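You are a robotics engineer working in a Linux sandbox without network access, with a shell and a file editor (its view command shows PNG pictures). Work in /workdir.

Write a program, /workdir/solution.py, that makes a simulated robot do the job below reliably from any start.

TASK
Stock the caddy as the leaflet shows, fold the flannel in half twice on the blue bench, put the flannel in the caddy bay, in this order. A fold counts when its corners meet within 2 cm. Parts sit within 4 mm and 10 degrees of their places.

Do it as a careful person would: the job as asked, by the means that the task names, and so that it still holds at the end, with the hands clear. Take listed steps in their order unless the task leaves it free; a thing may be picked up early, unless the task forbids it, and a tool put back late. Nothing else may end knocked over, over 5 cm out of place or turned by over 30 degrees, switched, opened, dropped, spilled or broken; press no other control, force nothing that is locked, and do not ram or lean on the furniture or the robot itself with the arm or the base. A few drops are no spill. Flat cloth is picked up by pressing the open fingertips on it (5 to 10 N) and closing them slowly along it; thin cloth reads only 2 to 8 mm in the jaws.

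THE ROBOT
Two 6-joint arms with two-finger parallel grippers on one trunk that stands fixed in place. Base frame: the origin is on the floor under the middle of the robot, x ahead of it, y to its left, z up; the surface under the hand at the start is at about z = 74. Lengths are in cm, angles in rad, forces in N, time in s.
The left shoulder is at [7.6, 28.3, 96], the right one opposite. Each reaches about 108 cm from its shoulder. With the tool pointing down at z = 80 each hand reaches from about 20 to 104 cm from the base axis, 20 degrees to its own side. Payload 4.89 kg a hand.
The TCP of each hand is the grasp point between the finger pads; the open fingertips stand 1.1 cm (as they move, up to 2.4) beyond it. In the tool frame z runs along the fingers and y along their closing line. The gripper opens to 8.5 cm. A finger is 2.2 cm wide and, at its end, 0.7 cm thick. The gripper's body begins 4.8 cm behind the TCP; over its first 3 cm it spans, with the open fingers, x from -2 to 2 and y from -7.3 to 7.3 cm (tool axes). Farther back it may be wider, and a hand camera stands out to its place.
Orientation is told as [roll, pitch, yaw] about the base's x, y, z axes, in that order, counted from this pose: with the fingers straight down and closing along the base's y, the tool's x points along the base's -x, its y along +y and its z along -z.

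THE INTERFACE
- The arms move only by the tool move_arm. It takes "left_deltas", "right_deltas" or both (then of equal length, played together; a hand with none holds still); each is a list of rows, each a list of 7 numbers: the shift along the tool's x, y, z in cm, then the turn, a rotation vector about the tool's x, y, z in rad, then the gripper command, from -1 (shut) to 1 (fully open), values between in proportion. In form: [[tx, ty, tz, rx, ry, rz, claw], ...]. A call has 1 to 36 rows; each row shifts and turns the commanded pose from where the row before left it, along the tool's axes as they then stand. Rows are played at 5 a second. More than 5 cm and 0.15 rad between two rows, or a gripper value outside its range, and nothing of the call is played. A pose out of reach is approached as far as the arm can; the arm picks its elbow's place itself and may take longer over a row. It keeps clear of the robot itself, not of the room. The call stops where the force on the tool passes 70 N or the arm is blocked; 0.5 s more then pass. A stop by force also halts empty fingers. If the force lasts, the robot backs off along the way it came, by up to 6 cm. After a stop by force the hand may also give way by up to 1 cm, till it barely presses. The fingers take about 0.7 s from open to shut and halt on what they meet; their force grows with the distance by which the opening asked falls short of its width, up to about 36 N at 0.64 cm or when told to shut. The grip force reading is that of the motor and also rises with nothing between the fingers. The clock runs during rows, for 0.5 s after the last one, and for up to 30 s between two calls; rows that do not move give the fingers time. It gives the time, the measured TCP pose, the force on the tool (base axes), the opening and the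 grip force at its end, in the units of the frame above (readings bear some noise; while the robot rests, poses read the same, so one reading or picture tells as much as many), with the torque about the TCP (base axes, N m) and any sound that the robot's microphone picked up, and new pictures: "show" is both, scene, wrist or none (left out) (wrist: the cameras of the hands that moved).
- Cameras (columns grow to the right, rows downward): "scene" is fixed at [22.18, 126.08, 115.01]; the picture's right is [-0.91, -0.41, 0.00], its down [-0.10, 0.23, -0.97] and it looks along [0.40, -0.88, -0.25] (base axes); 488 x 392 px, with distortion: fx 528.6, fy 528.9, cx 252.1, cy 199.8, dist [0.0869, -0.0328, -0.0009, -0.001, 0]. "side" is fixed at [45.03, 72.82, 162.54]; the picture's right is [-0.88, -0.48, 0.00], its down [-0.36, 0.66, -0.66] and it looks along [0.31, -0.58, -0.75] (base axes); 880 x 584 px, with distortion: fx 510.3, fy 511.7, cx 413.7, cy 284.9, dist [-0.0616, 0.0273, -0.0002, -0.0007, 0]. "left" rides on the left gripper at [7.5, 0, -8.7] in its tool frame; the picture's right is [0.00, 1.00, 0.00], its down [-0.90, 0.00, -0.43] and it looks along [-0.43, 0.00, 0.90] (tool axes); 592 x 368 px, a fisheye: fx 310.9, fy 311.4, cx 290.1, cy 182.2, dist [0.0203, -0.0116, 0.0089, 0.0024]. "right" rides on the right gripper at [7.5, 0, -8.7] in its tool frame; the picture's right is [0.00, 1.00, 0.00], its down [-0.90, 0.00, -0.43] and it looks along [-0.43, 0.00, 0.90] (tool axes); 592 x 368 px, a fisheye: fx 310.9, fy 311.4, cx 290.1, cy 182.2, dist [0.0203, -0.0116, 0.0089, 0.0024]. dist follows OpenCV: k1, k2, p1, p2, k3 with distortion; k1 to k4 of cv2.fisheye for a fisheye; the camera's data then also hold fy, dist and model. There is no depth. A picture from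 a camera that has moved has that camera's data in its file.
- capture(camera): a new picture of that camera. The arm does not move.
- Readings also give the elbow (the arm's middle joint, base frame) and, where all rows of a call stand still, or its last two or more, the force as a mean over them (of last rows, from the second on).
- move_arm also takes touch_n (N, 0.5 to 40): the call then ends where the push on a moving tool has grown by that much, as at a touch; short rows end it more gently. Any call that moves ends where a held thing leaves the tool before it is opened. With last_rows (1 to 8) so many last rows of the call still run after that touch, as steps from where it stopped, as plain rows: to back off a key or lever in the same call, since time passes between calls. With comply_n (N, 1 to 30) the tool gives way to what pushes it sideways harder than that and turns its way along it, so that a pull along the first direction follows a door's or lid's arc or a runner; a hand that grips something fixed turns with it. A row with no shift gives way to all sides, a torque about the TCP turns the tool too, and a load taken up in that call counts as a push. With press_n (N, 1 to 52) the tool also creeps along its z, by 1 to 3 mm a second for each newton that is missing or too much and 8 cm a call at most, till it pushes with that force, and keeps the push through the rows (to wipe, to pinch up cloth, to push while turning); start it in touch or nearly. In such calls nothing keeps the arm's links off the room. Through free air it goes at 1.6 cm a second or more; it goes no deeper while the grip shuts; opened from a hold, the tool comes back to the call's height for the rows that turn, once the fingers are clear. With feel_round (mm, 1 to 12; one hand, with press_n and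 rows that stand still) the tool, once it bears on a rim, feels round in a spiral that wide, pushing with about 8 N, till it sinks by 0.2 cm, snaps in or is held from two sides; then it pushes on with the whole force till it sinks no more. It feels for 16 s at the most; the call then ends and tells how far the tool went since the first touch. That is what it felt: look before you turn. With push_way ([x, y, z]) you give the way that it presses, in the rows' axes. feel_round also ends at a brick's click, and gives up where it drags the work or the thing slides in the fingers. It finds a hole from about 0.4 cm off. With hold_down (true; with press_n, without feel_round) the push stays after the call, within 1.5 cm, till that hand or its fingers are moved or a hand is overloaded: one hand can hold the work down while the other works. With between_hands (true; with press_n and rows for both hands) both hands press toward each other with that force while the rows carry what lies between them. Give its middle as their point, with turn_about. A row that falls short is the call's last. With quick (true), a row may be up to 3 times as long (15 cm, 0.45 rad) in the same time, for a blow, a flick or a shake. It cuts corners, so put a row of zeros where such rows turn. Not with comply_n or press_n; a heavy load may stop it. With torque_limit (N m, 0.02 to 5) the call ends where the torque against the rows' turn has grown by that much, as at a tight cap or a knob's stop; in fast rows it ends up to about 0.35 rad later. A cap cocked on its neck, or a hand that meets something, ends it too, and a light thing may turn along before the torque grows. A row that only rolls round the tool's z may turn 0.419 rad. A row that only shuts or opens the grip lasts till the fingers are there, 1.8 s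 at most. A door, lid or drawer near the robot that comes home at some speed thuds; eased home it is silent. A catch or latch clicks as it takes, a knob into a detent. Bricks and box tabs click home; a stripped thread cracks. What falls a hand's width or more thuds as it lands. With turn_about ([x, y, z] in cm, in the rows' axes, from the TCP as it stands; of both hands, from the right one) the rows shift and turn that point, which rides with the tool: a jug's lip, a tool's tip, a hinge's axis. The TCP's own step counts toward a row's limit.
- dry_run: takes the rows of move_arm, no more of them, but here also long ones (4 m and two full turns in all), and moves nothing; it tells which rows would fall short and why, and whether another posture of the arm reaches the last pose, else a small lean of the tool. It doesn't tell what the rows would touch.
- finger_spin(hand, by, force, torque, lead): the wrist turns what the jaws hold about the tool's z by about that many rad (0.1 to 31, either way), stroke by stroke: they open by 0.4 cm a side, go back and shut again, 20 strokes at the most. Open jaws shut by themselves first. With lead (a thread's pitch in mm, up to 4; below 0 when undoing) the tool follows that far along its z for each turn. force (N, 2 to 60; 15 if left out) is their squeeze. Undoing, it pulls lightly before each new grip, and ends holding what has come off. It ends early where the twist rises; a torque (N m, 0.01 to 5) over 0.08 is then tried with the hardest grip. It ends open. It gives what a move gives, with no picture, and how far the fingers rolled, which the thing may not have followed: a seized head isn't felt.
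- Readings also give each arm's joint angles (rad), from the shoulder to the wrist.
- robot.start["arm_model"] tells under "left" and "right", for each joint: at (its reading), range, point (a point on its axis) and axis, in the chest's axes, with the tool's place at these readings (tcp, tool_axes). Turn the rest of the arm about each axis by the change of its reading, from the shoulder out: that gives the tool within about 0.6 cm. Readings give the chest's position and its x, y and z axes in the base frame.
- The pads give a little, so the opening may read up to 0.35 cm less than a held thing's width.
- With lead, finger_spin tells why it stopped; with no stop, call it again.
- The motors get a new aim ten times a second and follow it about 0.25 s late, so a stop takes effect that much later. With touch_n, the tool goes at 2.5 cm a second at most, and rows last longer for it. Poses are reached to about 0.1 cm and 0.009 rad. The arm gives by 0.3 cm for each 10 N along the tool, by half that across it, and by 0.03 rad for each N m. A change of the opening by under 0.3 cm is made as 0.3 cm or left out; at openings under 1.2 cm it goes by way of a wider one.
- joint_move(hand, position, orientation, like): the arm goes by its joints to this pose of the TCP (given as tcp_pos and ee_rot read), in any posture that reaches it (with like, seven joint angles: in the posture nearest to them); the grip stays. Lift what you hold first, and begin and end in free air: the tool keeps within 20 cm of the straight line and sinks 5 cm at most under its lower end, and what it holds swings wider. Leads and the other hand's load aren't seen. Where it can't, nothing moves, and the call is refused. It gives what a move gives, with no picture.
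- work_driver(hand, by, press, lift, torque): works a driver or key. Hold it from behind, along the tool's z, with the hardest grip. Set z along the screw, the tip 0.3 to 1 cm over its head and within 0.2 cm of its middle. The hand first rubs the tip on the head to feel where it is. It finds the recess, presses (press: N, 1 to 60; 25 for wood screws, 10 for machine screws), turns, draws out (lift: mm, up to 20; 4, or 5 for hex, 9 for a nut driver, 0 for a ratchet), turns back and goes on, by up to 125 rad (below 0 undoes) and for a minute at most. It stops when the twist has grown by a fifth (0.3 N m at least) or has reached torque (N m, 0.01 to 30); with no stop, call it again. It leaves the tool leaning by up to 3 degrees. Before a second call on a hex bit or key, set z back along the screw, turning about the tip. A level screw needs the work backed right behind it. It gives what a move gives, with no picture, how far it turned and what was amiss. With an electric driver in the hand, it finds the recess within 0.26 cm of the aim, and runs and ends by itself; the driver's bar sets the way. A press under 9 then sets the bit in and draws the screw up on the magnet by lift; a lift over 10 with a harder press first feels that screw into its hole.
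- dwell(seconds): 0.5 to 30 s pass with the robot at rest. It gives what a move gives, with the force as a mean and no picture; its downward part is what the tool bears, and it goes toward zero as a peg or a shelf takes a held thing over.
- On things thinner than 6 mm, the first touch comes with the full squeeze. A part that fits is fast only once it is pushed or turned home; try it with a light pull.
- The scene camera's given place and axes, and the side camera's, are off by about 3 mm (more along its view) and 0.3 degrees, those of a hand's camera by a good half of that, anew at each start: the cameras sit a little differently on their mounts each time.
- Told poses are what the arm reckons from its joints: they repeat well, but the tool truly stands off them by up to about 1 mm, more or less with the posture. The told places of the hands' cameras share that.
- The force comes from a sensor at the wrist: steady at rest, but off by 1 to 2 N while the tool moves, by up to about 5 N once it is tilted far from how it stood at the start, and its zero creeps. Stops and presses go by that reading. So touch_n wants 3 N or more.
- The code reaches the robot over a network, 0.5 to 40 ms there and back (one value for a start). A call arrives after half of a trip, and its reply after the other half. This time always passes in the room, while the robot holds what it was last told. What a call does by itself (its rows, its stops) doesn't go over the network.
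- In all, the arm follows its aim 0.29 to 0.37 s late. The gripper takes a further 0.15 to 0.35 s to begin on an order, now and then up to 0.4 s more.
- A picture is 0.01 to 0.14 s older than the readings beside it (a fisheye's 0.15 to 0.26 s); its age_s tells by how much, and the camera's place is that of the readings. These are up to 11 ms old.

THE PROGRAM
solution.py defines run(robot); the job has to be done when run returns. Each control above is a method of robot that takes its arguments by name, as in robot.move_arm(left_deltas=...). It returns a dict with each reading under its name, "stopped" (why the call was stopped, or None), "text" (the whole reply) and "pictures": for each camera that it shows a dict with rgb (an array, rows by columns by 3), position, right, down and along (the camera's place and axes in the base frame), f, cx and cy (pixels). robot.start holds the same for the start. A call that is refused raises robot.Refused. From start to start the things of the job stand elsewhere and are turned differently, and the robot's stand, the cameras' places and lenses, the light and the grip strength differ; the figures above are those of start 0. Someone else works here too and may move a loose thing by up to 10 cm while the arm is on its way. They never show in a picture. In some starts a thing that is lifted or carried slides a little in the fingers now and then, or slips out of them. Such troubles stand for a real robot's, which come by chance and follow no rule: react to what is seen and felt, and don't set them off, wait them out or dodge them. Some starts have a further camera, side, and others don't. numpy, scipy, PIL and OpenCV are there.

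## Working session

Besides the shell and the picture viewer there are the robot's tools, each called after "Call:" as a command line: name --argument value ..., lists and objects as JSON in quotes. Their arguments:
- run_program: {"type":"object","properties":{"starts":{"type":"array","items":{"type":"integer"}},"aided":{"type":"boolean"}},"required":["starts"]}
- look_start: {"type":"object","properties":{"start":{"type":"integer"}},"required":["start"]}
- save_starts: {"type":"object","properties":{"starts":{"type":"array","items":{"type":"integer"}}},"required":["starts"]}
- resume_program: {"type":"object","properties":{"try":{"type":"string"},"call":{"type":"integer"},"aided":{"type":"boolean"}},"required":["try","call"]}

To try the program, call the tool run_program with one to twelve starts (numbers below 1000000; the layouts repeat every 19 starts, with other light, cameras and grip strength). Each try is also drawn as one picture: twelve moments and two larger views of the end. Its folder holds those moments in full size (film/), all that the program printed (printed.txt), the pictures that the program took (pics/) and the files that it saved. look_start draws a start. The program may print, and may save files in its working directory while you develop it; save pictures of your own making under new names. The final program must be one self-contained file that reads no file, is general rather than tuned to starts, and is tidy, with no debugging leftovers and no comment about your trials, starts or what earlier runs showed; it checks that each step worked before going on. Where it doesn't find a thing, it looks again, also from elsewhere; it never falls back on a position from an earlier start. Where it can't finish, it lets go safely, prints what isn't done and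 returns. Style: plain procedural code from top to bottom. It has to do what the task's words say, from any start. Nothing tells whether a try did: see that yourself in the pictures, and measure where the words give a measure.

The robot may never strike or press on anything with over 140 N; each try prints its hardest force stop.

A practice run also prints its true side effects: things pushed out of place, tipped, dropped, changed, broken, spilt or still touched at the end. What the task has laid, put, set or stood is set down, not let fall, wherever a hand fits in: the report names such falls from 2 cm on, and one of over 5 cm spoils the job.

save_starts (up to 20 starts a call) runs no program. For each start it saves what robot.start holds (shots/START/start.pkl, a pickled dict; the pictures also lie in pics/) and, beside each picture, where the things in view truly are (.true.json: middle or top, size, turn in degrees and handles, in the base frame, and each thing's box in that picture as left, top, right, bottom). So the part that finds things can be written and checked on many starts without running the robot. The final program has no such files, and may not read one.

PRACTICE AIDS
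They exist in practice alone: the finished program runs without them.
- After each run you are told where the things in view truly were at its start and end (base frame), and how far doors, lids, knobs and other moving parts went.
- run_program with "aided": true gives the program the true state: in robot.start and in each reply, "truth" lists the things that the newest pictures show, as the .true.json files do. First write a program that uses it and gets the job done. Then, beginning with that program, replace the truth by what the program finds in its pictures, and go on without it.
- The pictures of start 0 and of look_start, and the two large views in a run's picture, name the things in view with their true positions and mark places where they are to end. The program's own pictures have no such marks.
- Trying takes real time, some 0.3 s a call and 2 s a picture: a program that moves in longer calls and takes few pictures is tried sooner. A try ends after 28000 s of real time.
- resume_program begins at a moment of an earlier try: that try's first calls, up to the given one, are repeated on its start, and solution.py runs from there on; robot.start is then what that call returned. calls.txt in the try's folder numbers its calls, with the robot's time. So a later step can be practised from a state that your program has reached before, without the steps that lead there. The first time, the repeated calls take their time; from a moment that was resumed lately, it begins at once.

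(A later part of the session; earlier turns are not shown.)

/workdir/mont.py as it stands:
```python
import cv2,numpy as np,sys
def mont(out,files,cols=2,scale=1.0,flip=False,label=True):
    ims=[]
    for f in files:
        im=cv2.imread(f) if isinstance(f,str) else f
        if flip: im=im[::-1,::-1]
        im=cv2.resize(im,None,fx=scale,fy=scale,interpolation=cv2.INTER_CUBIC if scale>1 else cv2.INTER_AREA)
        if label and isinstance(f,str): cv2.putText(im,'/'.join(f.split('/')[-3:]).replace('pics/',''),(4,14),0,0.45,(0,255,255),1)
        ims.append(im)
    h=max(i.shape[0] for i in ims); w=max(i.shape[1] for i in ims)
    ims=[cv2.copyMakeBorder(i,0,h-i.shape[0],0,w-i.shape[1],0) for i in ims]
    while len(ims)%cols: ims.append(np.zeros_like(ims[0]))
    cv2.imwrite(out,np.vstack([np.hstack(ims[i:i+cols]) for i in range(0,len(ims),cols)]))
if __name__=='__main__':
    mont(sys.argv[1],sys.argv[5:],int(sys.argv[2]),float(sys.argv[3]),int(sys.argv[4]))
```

Call:
run_program --starts '[125,126,127,128,129,130,131,132,133,134,135,136]' --aided false

```text
start 125: the program ran to its end; ended at 1032 s after 507 calls; force stops 0; side effects: none; picture: runs/055_start125/film.png
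truly, at the start (base frame, cm): cream jar middle [69.5, 34.5, 76.3], turned 0.0 degrees; welt brush middle [61.8, 40.8, 75.9], turned 126.0 degrees; suede eraser middle [65.4, 21.4, 75.7], turned -23.0 degrees; white dauber middle [58.0, 27.9, 76.9], turned -78.0 degrees; red dauber middle [56.6, 53.5, 76.9], turned 106.0 degrees; flannel middle [85.2, 24.9, 76.1], its own corners [[85.9, 33.8, 74.1], [89.0, 23.2, 74.3], [90.4, 15.9, 74.2], [79.7, 31.1, 75.9]], 23% lying open; blue bench top [84.7, 0.3, 74.0], turned -90.0 degrees; caddy bay top [76.2, -33.2, 74.5], turned -90.0 degrees; shine caddy middle [72.4, -33.2, 75.5], turned -90.0 degrees; dauber block middle [57.2, 17.3, 75.0], turned -90.0 degrees
truly, at the end (base frame, cm): cream jar middle [61.1, -25.5, 76.8], turned 78.0 degrees; welt brush middle [62.8, -34.3, 76.4], turned 90.0 degrees; suede eraser middle [59.1, -34.2, 76.2], turned -90.0 degrees; white dauber middle [59.0, -41.8, 77.3], turned -92.0 degrees; red dauber middle [62.9, -41.8, 77.3], turned 52.0 degrees; flannel middle [76.7, -32.0, 74.9], its own corners [[70.2, -23.8, 74.6], [69.8, -24.4, 75.1], [68.4, -25.1, 74.6], [69.0, -25.2, 75.1]], 27% lying open; blue bench top [84.7, 0.3, 74.0], turned -90.0 degrees; caddy bay top [76.2, -33.2, 74.5], turned -90.0 degrees; dauber block middle [57.1, 17.4, 75.0], turned -90.0 degrees; shine caddy middle [72.4, -33.2, 75.5], turned -90.0 degrees

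start 126: the program ran to its end; ended at 828 s after 434 calls; force stops 0; side effects: none; picture: runs/055_start126/film.png
truly, at the start (base frame, cm): cream jar middle [82.1, 41.7, 76.3], turned -75.0 degrees; welt brush middle [79.6, 30.9, 75.9], turned -62.0 degrees; suede eraser middle [72.0, 43.8, 75.7], turned 2.0 degrees; white dauber middle [87.6, -0.6, 76.9], turned 46.0 degrees; red dauber middle [72.1, 35.3, 76.9], turned -24.0 degrees; flannel middle [95.7, 25.9, 76.2], its own corners [[101.2, 37.0, 74.7], [100.4, 25.5, 74.2], [103.0, 15.5, 76.3], [86.1, 30.2, 74.1]], 28% lying open; blue bench top [99.7, 0.3, 74.0], turned -90.0 degrees; caddy bay top [91.2, -33.2, 74.5], turned -90.0 degrees; dauber block middle [72.2, 17.3, 75.0], turned -90.0 degrees; laces middle [77.2, 76.5, 74.9], turned -85.0 degrees
truly, at the end (base frame, cm): cream jar middle [76.1, -25.5, 76.8], turned 0.0 degrees; welt brush middle [77.9, -34.2, 76.4], turned -90.0 degrees; suede eraser middle [73.9, -34.4, 76.2], turned -90.0 degrees; white dauber middle [74.1, -41.9, 77.3], turned 31.0 degrees; red dauber middle [77.9, -41.8, 77.3], turned -41.0 degrees; flannel middle [90.5, -33.2, 74.9], its own corners [[84.3, -25.3, 74.6], [83.8, -25.3, 74.7], [83.8, -24.6, 74.9], [83.1, -26.1, 75.0]], 26% lying open; blue bench top [99.7, 0.3, 74.0], turned -90.0 degrees; caddy bay top [91.2, -33.2, 74.5], turned -90.0 degrees; dauber block middle [72.2, 17.3, 75.0], turned -90.0 degrees; shine caddy middle [87.4, -33.2, 75.5], turned -90.0 degrees

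start 127: the program ran to its end; ended at 858 s after 417 calls; force stops 0; side effects: none; picture: runs/055_start127/film.png
truly, at the start (base frame, cm): cream jar middle [80.7, 41.8, 76.3], turned 13.0 degrees; welt brush middle [70.9, 20.7, 75.9], turned 7.0 degrees; suede eraser middle [74.4, 44.9, 75.7], turned 68.0 degrees; white dauber middle [77.8, 29.5, 76.9], turned -99.0 degrees; red dauber middle [83.2, -6.0, 76.9], turned 71.0 degrees; flannel middle [98.1, 18.3, 75.9], its own corners [[106.6, 24.9, 74.8], [100.8, 16.2, 74.1], [100.7, 13.9, 75.1], [90.9, 26.4, 74.1]], 26% lying open; blue bench top [99.7, -4.7, 74.0], turned -90.0 degrees; caddy bay top [91.2, -38.2, 74.5], turned -90.0 degrees; dauber block middle [72.2, 12.3, 75.0], turned -90.0 degrees; shine caddy middle [87.4, -38.2, 75.5], turned -90.0 degrees
truly, at the end (base frame, cm): cream jar middle [75.9, -30.4, 76.8], turned 82.0 degrees; welt brush middle [77.7, -39.5, 76.4], turned 90.0 degrees; suede eraser middle [73.9, -39.4, 76.2], turned 90.0 degrees; white dauber middle [74.0, -46.9, 77.3], turned -129.0 degrees; red dauber middle [77.8, -46.8, 77.3], turned 59.0 degrees; flannel middle [90.4, -38.2, 74.9], its own corners [[83.9, -30.8, 76.2], [83.7, -30.2, 74.6], [83.5, -30.3, 74.8], [83.6, -30.8, 76.1]], 27% lying open; blue bench top [99.7, -4.7, 74.0], turned -90.0 degrees; caddy bay top [91.2, -38.2, 74.5], turned -90.0 degrees

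start 128: the program ran to its end; ended at 1469 s after 649 calls; force stops 0; side effects: none; picture: runs/055_start128/film.png
truly, at the start (base frame, cm): cream jar middle [75.0, 46.2, 76.3], turned -120.0 degrees; welt brush middle [82.5, -6.5, 75.9], turned 64.0 degrees; suede eraser middle [70.9, 28.3, 75.7], turned 81.0 degrees; white dauber middle [65.3, 21.8, 76.9], turned -8.0 degrees; red dauber middle [92.6, 42.8, 76.9], turned -17.0 degrees; flannel middle [88.2, 16.8, 76.0], its own corners [[97.0, 23.4, 76.9], [90.8, 15.5, 74.1], [91.3, 6.1, 77.2], [82.4, 25.6, 74.1]], 25% lying open; blue bench top [94.7, -4.7, 74.0], turned -90.0 degrees; caddy bay top [86.2, -38.2, 74.5], turned -90.0 degrees; dauber block middle [67.2, 12.3, 75.0], turned -90.0 degrees; laces middle [72.2, 71.5, 74.9], turned -85.0 degrees
truly, at the end (base frame, cm): cream jar middle [70.9, -30.4, 76.8], turned -45.0 degrees; welt brush middle [72.7, -39.4, 76.4], turned 90.0 degrees; suede eraser middle [69.0, -39.3, 76.2], turned 90.0 degrees; white dauber middle [69.0, -46.9, 77.3], turned -23.0 degrees; red dauber middle [72.7, -46.8, 77.3], turned -24.0 degrees; flannel middle [85.9, -37.0, 75.0], its own corners [[77.7, -30.1, 75.0], [77.6, -31.6, 76.5], [77.6, -30.8, 76.5], [80.7, -32.0, 75.2]], 25% lying open; blue bench top [94.7, -4.7, 74.0], turned -90.0 degrees; caddy bay top [86.2, -38.2, 74.5], turned -90.0 degrees; laces middle [72.2, 71.5, 74.9], turned -85.0 degrees

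start 129: the program ran to its end; ended at 816 s after 408 calls; force stops 0; side effects: none; picture: runs/055_start129/film.png
truly, at the start (base frame, cm): cream jar middle [66.6, 46.7, 76.3], turned 123.0 degrees; welt brush middle [62.5, 26.8, 75.9], turned -154.0 degrees; suede eraser middle [78.2, 50.4, 75.7], turned -119.0 degrees; white dauber middle [61.8, -3.5, 76.9], turned -75.0 degrees; red dauber middle [76.9, 4.2, 76.9], turned 144.0 degrees; flannel middle [86.7, 34.5, 76.2], its own corners [[91.0, 42.5, 78.1], [91.2, 33.8, 74.1], [90.3, 29.0, 76.8], [81.1, 39.4, 74.1]], 26% lying open; blue bench top [89.7, 0.3, 74.0], turned -90.0 degrees; caddy bay top [81.2, -33.2, 74.5], turned -90.0 degrees; shine caddy middle [77.4, -33.2, 75.5], turned -90.0 degrees; dauber block middle [62.2, 17.3, 75.0], turned -90.0 degrees
truly, at the end (base frame, cm): cream jar middle [65.9, -25.5, 76.8], turned -176.0 degrees; welt brush middle [67.6, -34.5, 76.4], turned -90.0 degrees; suede eraser middle [64.0, -34.5, 76.2], turned -90.0 degrees; white dauber middle [64.0, -41.9, 77.3], turned -90.0 degrees; red dauber middle [67.9, -41.9, 77.3], turned 129.0 degrees; flannel middle [80.3, -33.1, 74.9], its own corners [[73.2, -25.3, 75.1], [73.0, -25.9, 75.1], [73.7, -25.2, 75.4], [73.5, -24.8, 75.2]], 27% lying open; blue bench top [89.7, 0.3, 74.0], turned -90.0 degrees; caddy bay top [81.2, -33.2, 74.5], turned -90.0 degrees; dauber block middle [62.1, 17.2, 75.0], turned -90.0 degrees; shine caddy middle [77.4, -33.2, 75.5], turned -90.0 degrees

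start 130: the program ran to its end; ended at 897 s after 444 calls; force stops 0; side effects: none; picture: runs/055_start130/film.png
truly, at the start (base frame, cm): cream jar middle [78.9, -8.3, 76.3], turned 176.0 degrees; welt brush middle [60.3, 28.1, 75.9], turned -101.0 degrees; suede eraser middle [70.1, 34.6, 75.7], turned -122.0 degrees; white dauber middle [75.9, 28.7, 76.9], turned 124.0 degrees; red dauber middle [62.8, 18.8, 76.9], turned -24.0 degrees; flannel middle [88.7, 15.5, 76.0], its own corners [[93.8, 23.1, 77.9], [93.1, 14.1, 74.1], [93.6, 5.9, 77.0], [81.4, 21.3, 74.1]], 22% lying open; blue bench top [89.7, -9.7, 74.0], turned -90.0 degrees; caddy bay top [81.2, -43.2, 74.5], turned -90.0 degrees; dauber block middle [62.2, 7.3, 75.0], turned -90.0 degrees; shine caddy middle [77.4, -43.2, 75.5], turned -90.0 degrees; leaflet middle [109.2, -34.2, 87.3], turned -81.0 degrees
truly, at the end (base frame, cm): cream jar middle [65.9, -35.4, 76.8], turned -109.0 degrees; welt brush middle [67.7, -44.2, 76.4], turned -90.0 degrees; suede eraser middle [63.9, -44.3, 76.2], turned -90.0 degrees; white dauber middle [64.1, -51.8, 77.3], turned 97.0 degrees; red dauber middle [67.8, -51.8, 77.3], turned -102.0 degrees; flannel middle [81.1, -41.5, 74.9], its own corners [[73.6, -34.3, 75.4], [73.2, -34.7, 75.6], [73.4, -34.4, 74.8], [73.9, -34.0, 74.6]], 26% lying open; blue bench top [89.7, -9.7, 74.0], turned -90.0 degrees; caddy bay top [81.2, -43.2, 74.5], turned -90.0 degrees; laces middle [67.2, 66.5, 74.9], turned -85.0 degrees; shine caddy middle [77.4, -43.2, 75.5], turned -90.0 degrees; glue middle [67.2, 76.0, 74.9], turned -85.0 degrees

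start 131: the program ran to its end; ended at 928 s after 491 calls; force stops 0; side effects: none; picture: runs/055_start131/film.png
truly, at the start (base frame, cm): cream jar middle [74.6, 52.7, 76.3], turned -26.0 degrees; welt brush middle [68.0, 43.5, 75.9], turned 108.0 degrees; suede eraser middle [63.5, 27.5, 75.7], turned 46.0 degrees; white dauber middle [70.5, 22.1, 76.9], turned 94.0 degrees; red dauber middle [76.8, 45.1, 76.9], turned 48.0 degrees; flannel middle [88.5, 28.0, 76.0], its own corners [[95.5, 37.2, 75.6], [92.8, 27.5, 74.1], [96.1, 17.4, 75.4], [80.2, 33.2, 74.1]], 26% lying open; blue bench top [89.7, 0.3, 74.0], turned -90.0 degrees; caddy bay top [81.2, -33.2, 74.5], turned -90.0 degrees; dauber block middle [62.2, 17.3, 75.0], turned -90.0 degrees; laces middle [67.2, 76.5, 74.9], turned -85.0 degrees; nail tin middle [77.2, 76.5, 74.8], turned -90.0 degrees; shine caddy middle [77.4, -33.2, 75.5], turned -90.0 degrees
truly, at the end (base frame, cm): cream jar middle [65.9, -25.6, 76.8], turned 46.0 degrees; welt brush middle [67.8, -34.4, 76.4], turned -90.0 degrees; suede eraser middle [64.0, -34.5, 76.2], turned -90.0 degrees; white dauber middle [64.1, -42.0, 77.3], turned 81.0 degrees; red dauber middle [67.8, -41.9, 77.3], turned 36.0 degrees; flannel middle [80.4, -33.8, 75.0], its own corners [[73.5, -25.2, 75.1], [74.5, -25.3, 74.9], [73.0, -32.0, 74.9], [76.9, -26.5, 75.0]], 26% lying open; blue bench top [89.7, 0.3, 74.0], turned -90.0 degrees; caddy bay top [81.2, -33.2, 74.5], turned -90.0 degrees; dauber block middle [62.3, 17.6, 75.0], turned -90.0 degrees; shine caddy middle [77.4, -33.2, 75.5], turned -90.0 degrees

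start 132: the program ran to its end; ended at 936 s after 458 calls; force stops 0; side effects: none; picture: runs/055_start132/film.png
truly, at the start (base frame, cm): cream jar middle [64.0, 38.2, 76.3], turned -58.0 degrees; welt brush middle [86.0, 49.4, 75.9], turned -24.0 degrees; suede eraser middle [63.3, 30.8, 75.7], turned 31.0 degrees; white dauber middle [81.1, 13.6, 76.9], turned -17.0 degrees; red dauber middle [75.5, 34.9, 76.9], turned 109.0 degrees; flannel middle [90.0, 30.4, 75.8], its own corners [[94.4, 39.1, 77.5], [96.0, 29.0, 74.1], [97.1, 19.9, 76.8], [85.7, 33.5, 74.1]], 30% lying open; blue bench top [89.7, 0.3, 74.0], turned -90.0 degrees; caddy bay top [81.2, -33.2, 74.5], turned -90.0 degrees; shine caddy middle [77.4, -33.2, 75.5], turned -90.0 degrees; dauber block middle [62.2, 17.3, 75.0], turned -90.0 degrees
truly, at the end (base frame, cm): cream jar middle [66.0, -25.5, 76.8], turned 15.0 degrees; welt brush middle [67.7, -34.4, 76.4], turned -90.0 degrees; suede eraser middle [63.9, -34.5, 76.2], turned 90.0 degrees; white dauber middle [64.0, -41.9, 77.3], turned -47.0 degrees; red dauber middle [67.9, -41.9, 77.3], turned 95.0 degrees; flannel middle [79.9, -33.7, 75.2], its own corners [[72.7, -25.6, 74.6], [73.4, -26.0, 74.8], [73.5, -25.1, 75.4], [72.9, -26.3, 75.2]], 26% lying open; blue bench top [89.7, 0.3, 74.0], turned -90.0 degrees; caddy bay top [81.2, -33.2, 74.5], turned -90.0 degrees; dauber block middle [62.3, 17.4, 75.0], turned -90.0 degrees; shine caddy middle [77.4, -33.2, 75.5], turned -90.0 degrees

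start 133: the program ran to its end; ended at 817 s after 419 calls; force stops 0; side effects: none; picture: runs/055_start133/film.png
truly, at the start (base frame, cm): cream jar middle [77.6, 42.9, 76.3], turned -107.0 degrees; welt brush middle [89.7, 31.8, 75.9], turned -58.0 degrees; suede eraser middle [73.2, 13.4, 75.7], turned 69.0 degrees; white dauber middle [62.6, 20.0, 76.9], turned -127.0 degrees; red dauber middle [77.7, 27.4, 76.9], turned 180.0 degrees; flannel middle [91.1, 15.1, 75.8], its own corners [[97.4, 22.6, 74.4], [95.0, 13.3, 74.1], [95.9, 4.3, 76.1], [80.1, 21.1, 74.1]], 28% lying open; blue bench top [94.7, -9.7, 74.0], turned -90.0 degrees; caddy bay top [86.2, -43.2, 74.5], turned -90.0 degrees; dauber block middle [67.2, 7.3, 75.0], turned -90.0 degrees
truly, at the end (base frame, cm): cream jar middle [71.1, -35.4, 76.8], turned -38.0 degrees; welt brush middle [72.8, -44.2, 76.4], turned -90.0 degrees; suede eraser middle [68.9, -44.3, 76.2], turned 90.0 degrees; white dauber middle [69.0, -51.8, 77.3], turned -142.0 degrees; red dauber middle [72.9, -51.7, 77.3], turned 163.0 degrees; flannel middle [87.0, -41.8, 74.9], its own corners [[79.9, -34.4, 75.1], [78.9, -35.4, 75.8], [80.0, -34.3, 74.8], [80.0, -34.2, 74.6]], 26% lying open; blue bench top [94.7, -9.7, 74.0], turned -90.0 degrees; caddy bay top [86.2, -43.2, 74.5], turned -90.0 degrees; laces middle [72.2, 66.5, 74.9], turned -85.0 degrees

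start 134: the program ran to its end; ended at 861 s after 438 calls; force stops 0; side effects: none; picture: runs/055_start134/film.png
truly, at the start (base frame, cm): cream jar middle [62.1, 40.6, 76.3], turned -107.0 degrees; welt brush middle [63.0, 31.6, 75.9], turned -71.0 degrees; suede eraser middle [87.3, 38.1, 75.7], turned -105.0 degrees; white dauber middle [64.5, 19.8, 76.9], turned 90.0 degrees; red dauber middle [76.9, 3.0, 76.9], turned 136.0 degrees; flannel middle [87.3, 19.4, 76.3], its own corners [[94.9, 27.5, 76.5], [90.5, 17.7, 74.1], [92.4, 9.9, 77.1], [80.1, 23.9, 74.1]], 26% lying open; blue bench top [89.7, -4.7, 74.0], turned -90.0 degrees; caddy bay top [81.2, -38.2, 74.5], turned -90.0 degrees; dauber block middle [62.2, 12.3, 75.0], turned -90.0 degrees; shine caddy middle [77.4, -38.2, 75.5], turned -90.0 degrees
truly, at the end (base frame, cm): cream jar middle [65.9, -30.5, 76.8], turned -61.0 degrees; welt brush middle [67.7, -39.2, 76.4], turned -90.0 degrees; suede eraser middle [64.0, -39.5, 76.2], turned -90.0 degrees; white dauber middle [64.0, -46.8, 77.3], turned 59.0 degrees; red dauber middle [67.9, -46.8, 77.3], turned 103.0 degrees; flannel middle [80.0, -38.5, 74.9], its own corners [[72.9, -30.8, 75.4], [73.1, -31.9, 75.7], [72.9, -30.3, 74.8], [72.9, -30.7, 75.0]], 27% lying open; blue bench top [89.7, -4.7, 74.0], turned -90.0 degrees; caddy bay top [81.2, -38.2, 74.5], turned -90.0 degrees; laces middle [67.2, 71.5, 74.9], turned -85.0 degrees; shine caddy middle [77.4, -38.2, 75.5], turned -90.0 degrees

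start 135: the program ran to its end; ended at 1336 s after 603 calls; force stops 0; side effects: none; picture: runs/055_start135/film.png
truly, at the start (base frame, cm): cream jar middle [74.0, 41.1, 76.3], turned -98.0 degrees; welt brush middle [63.6, 42.3, 75.9], turned 80.0 degrees; suede eraser middle [84.0, 29.5, 75.7], turned 106.0 degrees; white dauber middle [64.5, 23.6, 76.9], turned -138.0 degrees; red dauber middle [72.5, 29.5, 76.9], turned 75.0 degrees; flannel middle [85.1, 15.5, 75.8], its own corners [[93.5, 23.2, 75.6], [88.7, 13.6, 74.1], [84.8, 4.0, 79.2], [77.6, 22.0, 74.1]], 28% lying open; blue bench top [89.7, -9.7, 74.0], turned -90.0 degrees; caddy bay top [81.2, -43.2, 74.5], turned -90.0 degrees; dauber block middle [62.2, 7.3, 75.0], turned -90.0 degrees; laces middle [67.2, 66.5, 74.9], turned -85.0 degrees; shine caddy middle [77.4, -43.2, 75.5], turned -90.0 degrees
truly, at the end (base frame, cm): cream jar middle [66.0, -35.5, 76.8], turned -24.0 degrees; welt brush middle [67.9, -44.2, 76.4], turned -90.0 degrees; suede eraser middle [64.0, -44.2, 76.2], turned 90.0 degrees; white dauber middle [63.9, -51.8, 77.3], turned -153.0 degrees; red dauber middle [67.8, -51.8, 77.3], turned -23.0 degrees; flannel middle [80.4, -42.5, 74.9], its own corners [[73.0, -34.6, 74.8], [74.7, -36.3, 75.1], [73.8, -34.6, 76.1], [74.6, -35.7, 74.6]], 26% lying open; blue bench top [89.7, -9.7, 74.0], turned -90.0 degrees; caddy bay top [81.2, -43.2, 74.5], turned -90.0 degrees; laces middle [67.2, 66.5, 74.9], turned -85.0 degrees; shine caddy middle [77.5, -43.2, 75.5], turned -90.0 degrees; glue middle [67.2, 76.0, 74.9], turned -85.0 degrees

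start 136: the program ran to its end; ended at 935 s after 490 calls; force stops 0; side effects: none; picture: runs/055_start136/film.png
truly, at the start (base frame, cm): cream jar middle [83.5, 7.5, 76.3], turned 99.0 degrees; welt brush middle [75.2, 29.7, 75.9], turned -81.0 degrees; suede eraser middle [92.1, 49.5, 75.7], turned -81.0 degrees; white dauber middle [68.5, 35.9, 76.9], turned -30.0 degrees; red dauber middle [73.5, 3.4, 76.9], turned 169.0 degrees; flannel middle [94.5, 20.1, 76.0], its own corners [[104.7, 25.0, 75.9], [98.3, 17.6, 74.1], [93.8, 11.4, 78.2], [89.0, 27.5, 74.1]], 26% lying open; blue bench top [94.7, -4.7, 74.0], turned -90.0 degrees; caddy bay top [86.2, -38.2, 74.5], turned -90.0 degrees; dauber block middle [67.2, 12.3, 75.0], turned -90.0 degrees
truly, at the end (base frame, cm): cream jar middle [70.8, -30.3, 76.8], turned 173.0 degrees; welt brush middle [72.7, -39.4, 76.4], turned -90.0 degrees; suede eraser middle [68.9, -39.3, 76.2], turned -90.0 degrees; white dauber middle [69.0, -46.8, 77.3], turned -155.0 degrees; red dauber middle [72.7, -46.9, 77.3], turned 155.0 degrees; flannel middle [85.8, -37.8, 74.9], its own corners [[79.0, -30.2, 74.9], [79.7, -31.3, 74.6], [78.0, -30.8, 75.4], [78.3, -30.3, 75.1]], 26% lying open; blue bench top [94.7, -4.7, 74.0], turned -90.0 degrees; caddy bay top [86.2, -38.2, 74.5], turned -90.0 degrees; laces middle [72.2, 71.5, 74.9], turned -85.0 degrees
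truly, parts that move: spares box inner wall turns from 90 (shut) to 0 (open) degrees: -0 at the start, -0 to -0 on the way, -0 at the end
```

```bash
cd /workdir && cat > end.py <<'E'
import numpy as np
C={125:[[70.2,-23.8,74.6],[69.8,-24.4,75.1],[68.4,-25.1,74.6],[69.0,-25.2,75.1]],
126:[[84.3,-25.3,74.6],[83.8,-25.3,74.7],[83.8,-24.6,74.9],[83.1,-26.1,75.0]],
127:[[83.9,-30.8,76.2],[83.7,-30.2,74.6],[83.5,-30.3,74.8],[83.6,-30.8,76.1]],
128:[[77.7,-30.1,75.0],[77.6,-31.6,76.5],[77.6,-30.8,76.5],[80.7,-32.0,75.2]],
129:[[73.2,-25.3,75.1],[73.0,-25.9,75.1],[73.7,-25.2,75.4],[73.5,-24.8,75.2]],
130:[[73.6,-34.3,75.4],[73.2,-34.7,75.6],[73.4,-34.4,74.8],[73.9,-34.0,74.6]],
131:[[73.5,-25.2,75.1],[74.5,-25.3,74.9],[73.0,-32.0,74.9],[76.9,-26.5,75.0]],
132:[[72.7,-25.6,74.6],[73.4,-26.0,74.8],[73.5,-25.1,75.4],[72.9,-26.3,75.2]],
133:[[79.9,-34.4,75.1],[78.9,-35.4,75.8],[80.0,-34.3,74.8],[80.0,-34.2,74.6]],
134:[[72.9,-30.8,75.4],[73.1,-31.9,75.7],[72.9,-30.3,74.8],[72.9,-30.7,75.0]],
135:[[73.0,-34.6,74.8],[74.7,-36.3,75.1],[73.8,-34.6,76.1],[74.6,-35.7,74.6]],
136:[[79.0,-30.2,74.9],[79.7,-31.3,74.6],[78.0,-30.8,75.4],[78.3,-30.3,75.1]]}
for k,c in C.items():
    c=np.array(c); D=np.linalg.norm(c[:,None]-c,axis=-1); D2=np.linalg.norm(c[:,None,:2]-c[:,:2],axis=-1)
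    print(k,'3D %.2f 2D %.2f'%(D.max(),D2.max()),'adjacent',np.round([D[i,(i+1)%4] for i in range(4)],1))
E
python3 end.py; ls runs/055_start131 runs/055_start131/film; ls runs/055_start131/pics | wc -l; cat runs/055_start1*/printed.txt | head
```

```text
125 3D 2.22 2D 2.22 adjacent [0.9 1.6 0.8 1.9]
126 3D 1.66 2D 1.66 adjacent [0.5 0.7 1.7 1.5]
127 3D 1.72 2D 0.64 adjacent [1.7 0.3 1.4 0.3]
128 3D 3.57 2D 3.55 adjacent [2.1 0.8 3.6 3.6]
129 3D 1.21 2D 1.21 adjacent [0.6 1.  0.5 0.6]
130 3D 1.41 2D 0.99 adjacent [0.6 0.9 0.7 0.9]
131 3D 6.87 2D 6.87 adjacent [1.  6.9 6.7 3.6]
132 3D 1.36 2D 1.34 adjacent [0.8 1.1 1.4 0.9]
133 3D 2.02 2D 1.63 adjacent [1.6 1.8 0.2 0.5]
134 3D 1.85 2D 1.61 adjacent [1.2 1.8 0.4 0.4]
135 3D 2.42 2D 2.40 adjacent [2.4 2.2 2.  2. ]
136 3D 1.94 2D 1.77 adjacent [1.3 1.9 0.7 0.7]
runs/055_start131:
calls.txt
film
film.png
pics
printed.txt
solution.py

runs/055_start131/film:
00_0s.png
01_41s.png
02_78s.png
03_103s.png
04_147s.png
05_208s.png
06_293s.png
07_406s.png
08_573s.png
09_683s.png
10_805s.png
11_928s.png
202
```

```bash
cd /workdir && cat sv.py; for s in 131 128 135 125; do echo == $s; ls runs/055_start$s/pics/*.png | tail -32 | xargs -n1 basename | tr '\n' ' '; echo; done; tail -60 runs/055_start131/calls.txt | cut -c1-110
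```

```text
import sys,pickle,cv2,numpy as np,glob
from mont import mont
# sv.py cols scale RUN:n,n RUN:n ...   shows pictures by call number
ims=[]
for a in sys.argv[3:]:
    d,ns=a.split(':')
    for n in ns.split(','):
        p=pickle.load(open(f'runs/{d}/v{int(n):04d}.pkl','rb'))[0]
        i=cv2.convertScaleAbs(np.ascontiguousarray(np.asarray(p['rgb'])[:,:,::-1]),alpha=1.3); cv2.putText(i,d[-7:]+':'+n,(4,18),0,0.65,(0,255,255),2); ims.append(i)
mont('v/a.png',ims,int(sys.argv[1]),float(sys.argv[2]))
== 131
410_left.png 411_right.png 414_left.png 424_left.png 425_right.png 433_left.png 434_right.png 436_left.png 437_right.png 443_left.png 444_right.png 451_left.png 452_right.png 460_left.png 461_right.png 470_left.png 471_right.png 473_left.png 474_right.png 479_left.png 480_right.png 488_left.png 489_right.png 497_left.png 498_right.png 507_left.png 508_right.png 511_right.png 523_right.png 527_left.png 529_left.png 544_left.png 
== 128
581_left.png 582_right.png 590_left.png 591_right.png 594_left.png 603_left.png 604_right.png 607_left.png 608_right.png 613_left.png 614_right.png 621_left.png 622_right.png 630_left.png 631_right.png 639_left.png 640_right.png 643_left.png 644_right.png 649_left.png 650_right.png 657_left.png 658_right.png 666_left.png 667_right.png 676_left.png 677_right.png 680_right.png 692_right.png 695_left.png 697_left.png 712_left.png 
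== 135
528_left.png 529_right.png 541_left.png 542_right.png 545_left.png 555_left.png 556_right.png 558_left.png 559_right.png 564_left.png 565_right.png 572_left.png 573_right.png 582_left.png 583_right.png 591_left.png 592_right.png 594_left.png 595_right.png 600_left.png 601_right.png 609_left.png 610_right.png 618_left.png 619_right.png 627_left.png 628_right.png 631_right.png 644_right.png 647_left.png 649_left.png 663_left.png 
== 125
428_left.png 429_right.png 443_left.png 444_right.png 447_left.png 456_left.png 457_right.png 459_left.png 460_right.png 466_left.png 467_right.png 474_left.png 475_right.png 483_left.png 484_right.png 493_left.png 494_right.png 496_left.png 497_right.png 502_left.png 503_right.png 511_left.png 512_right.png 520_left.png 521_right.png 529_left.png 530_right.png 533_right.png 546_right.png 549_left.png 551_left.png 563_left.png 
432 804.2 s move_arm
433 805.4 s move_arm
434 806.8 s move_arm
435 810.2 s move_arm
436 810.2 s capture
437 810.2 s capture
438 813.4 s move_arm
439 816.4 s move_arm
440 819.4 s move_arm
441 826.2 s move_arm
442 827.4 s move_arm
443 829.0 s move_arm
444 832.4 s move_arm
445 832.4 s capture
446 832.4 s capture
447 835.4 s move_arm
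448 839.0 s move_arm
449 841.9 s move_arm
450 844.1 s move_arm
451 845.3 s move_arm
452 846.9 s move_arm
453 850.3 s move_arm
454 850.3 s capture
455 850.3 s capture
456 853.2 s move_arm
457 855.8 s move_arm
458 855.8 s capture
459 860.2 s move_arm
460 862.0 s move_arm
461 868.4 s move_arm
462 872.6 s move_arm
463 878.0 s move_arm
464 884.8 s move_arm
465 886.6 s move_arm
466 889.0 s move_arm
467 890.2 s move_arm
468 891.5 s move_arm
469 893.7 s move_arm
470 893.7 s capture
471 896.7 s move_arm
472 898.5 s move_arm
473 898.5 s capture
474 902.2 s move_arm
475 902.3 s capture
476 903.3 s move_arm
477 905.1 s move_arm
478 906.1 s move_arm
479 907.1 s move_arm
480 908.1 s move_arm
481 909.1 s move_arm
482 911.5 s move_arm
483 912.5 s move_arm
484 916.3 s move_arm
485 917.8 s move_arm
486 919.6 s move_arm
487 921.0 s move_arm
488 922.0 s move_arm
489 926.2 s move_arm
490 926.2 s capture
491 928.3 s move_arm
```

```bash
cd /workdir && cat > pv.py <<'E'
import sys,cv2,glob,numpy as np
from mont import mont
# pv.py cols scale RUN:n,n  pictures of a final build by file number, cropped round the flannel
ims=[]
for a in sys.argv[3:]:
    d,ns=a.split(':')
    for n in ns.split(','):
        f=glob.glob(f'runs/*_start{d}/pics/{int(n):03d}_*.png')[-1]
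        i=cv2.imread(f); b,g,r=[i[...,k].astype(float) for k in range(3)]
        m=((r>1.35*g)&(g>1.5*b)&(r>50)).astype(np.uint8); m=cv2.morphologyEx(m,cv2.MORPH_OPEN,np.ones((5,5),np.uint8))
        k,l,st,c=cv2.connectedComponentsWithStats(m)
        if k>1:
            j=1+st[1:,4].argmax(); x,y,w,h=st[j,:4]; s=max(w,h)//2+12; cx,cy=x+w//2,y+h//2
            p=cv2.copyMakeBorder(i,400,400,400,400,0); i=p[cy+400-s:cy+400+s,cx+400-s:cx+400+s]
        i=cv2.resize(i,(400,400),interpolation=cv2.INTER_CUBIC)
        i=cv2.convertScaleAbs(i,alpha=1.25); cv2.putText(i,d+':'+n,(4,18),0,0.65,(0,255,255),2); ims.append(i)
mont('v/a.png',ims,int(sys.argv[1]),float(sys.argv[2]))
E
python3 pv.py 5 1 131:451,470,488,507,523 128:621,639,657,676,692 135:572,591,609,627,644 125:474,493,511,529,546
```

```text
(no output)
```

View /workdir/v/a.png

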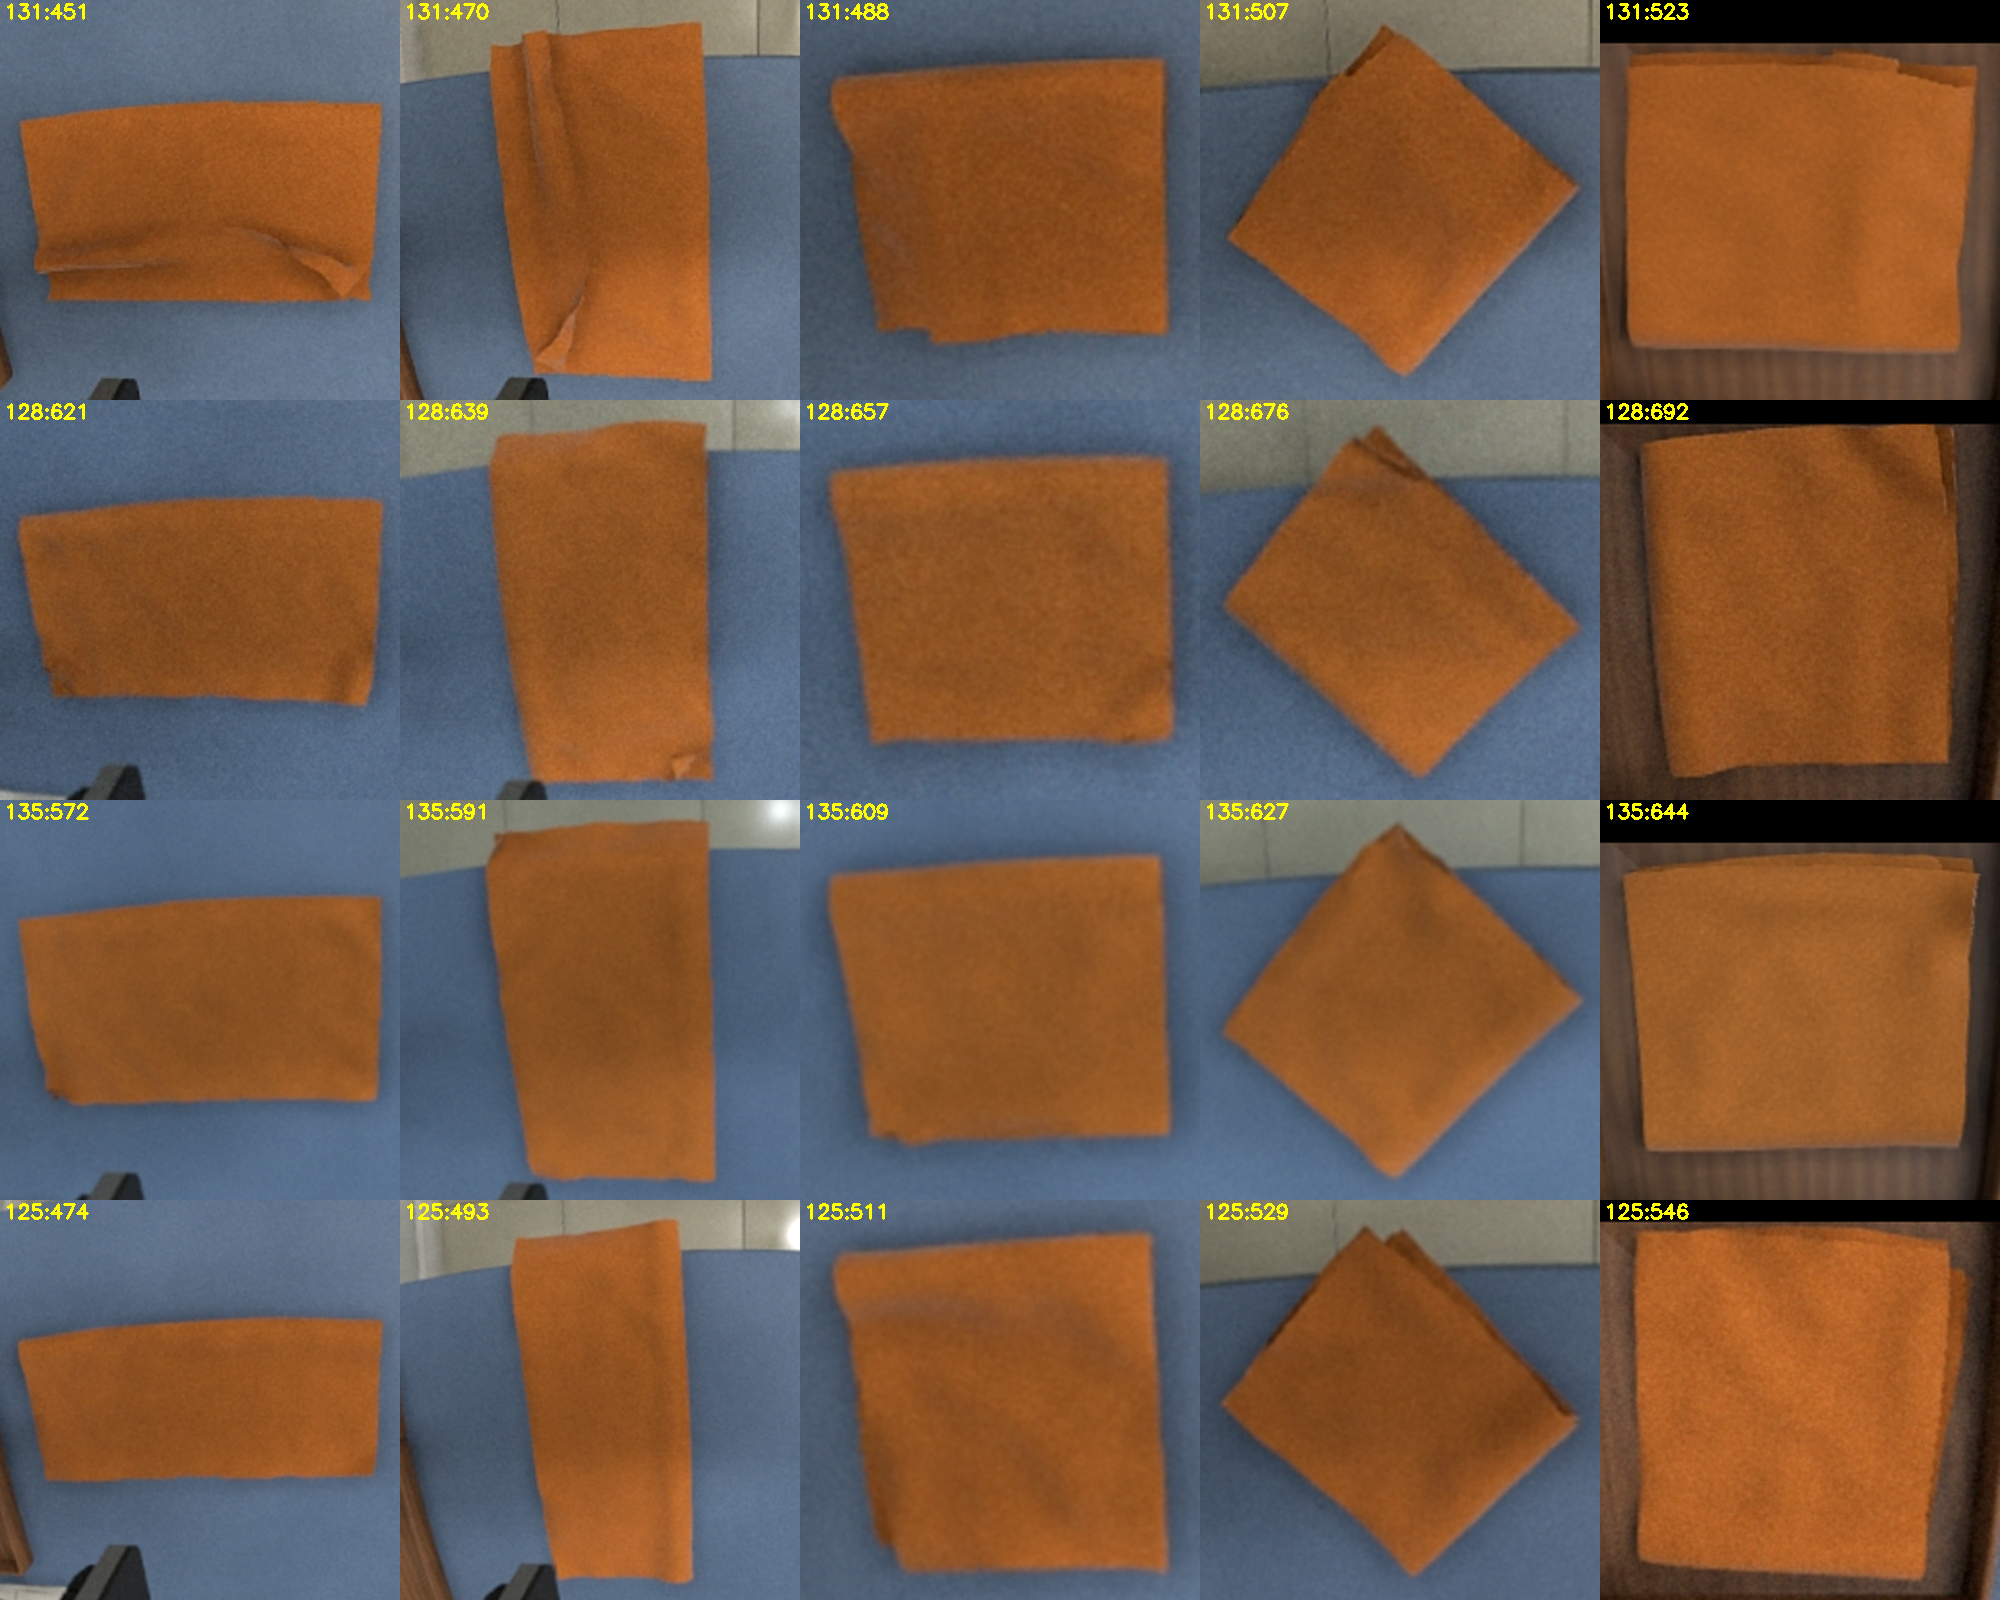

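```bash
cd /workdir && cat > tailpics.py <<'E'
import glob,sys,os
out=[]
for s in sys.argv[1:]:
    fs=sorted(glob.glob(f'runs/*_start{s}/pics/*.png')); fs=[os.path.basename(f) for f in fs]
    i=max(i for i in range(1,len(fs)) if 'right' in fs[i] and 'right' in fs[i-1] and 'right' in fs[i-2])
    # i: in-bay picture; i-1 caddy; i-3 overview at corner
    n=lambda k:str(int(fs[k][:3]))
    out.append(f"{s}:{n(i-17)},{n(i-13)},{n(i-7)},{n(i-3)},{n(i)}")
print(' '.join(out))
E
python3 pv.py 5 0.9 $(python3 tailpics.py 133 134 136 126 127)
```

```text
(no output)
```

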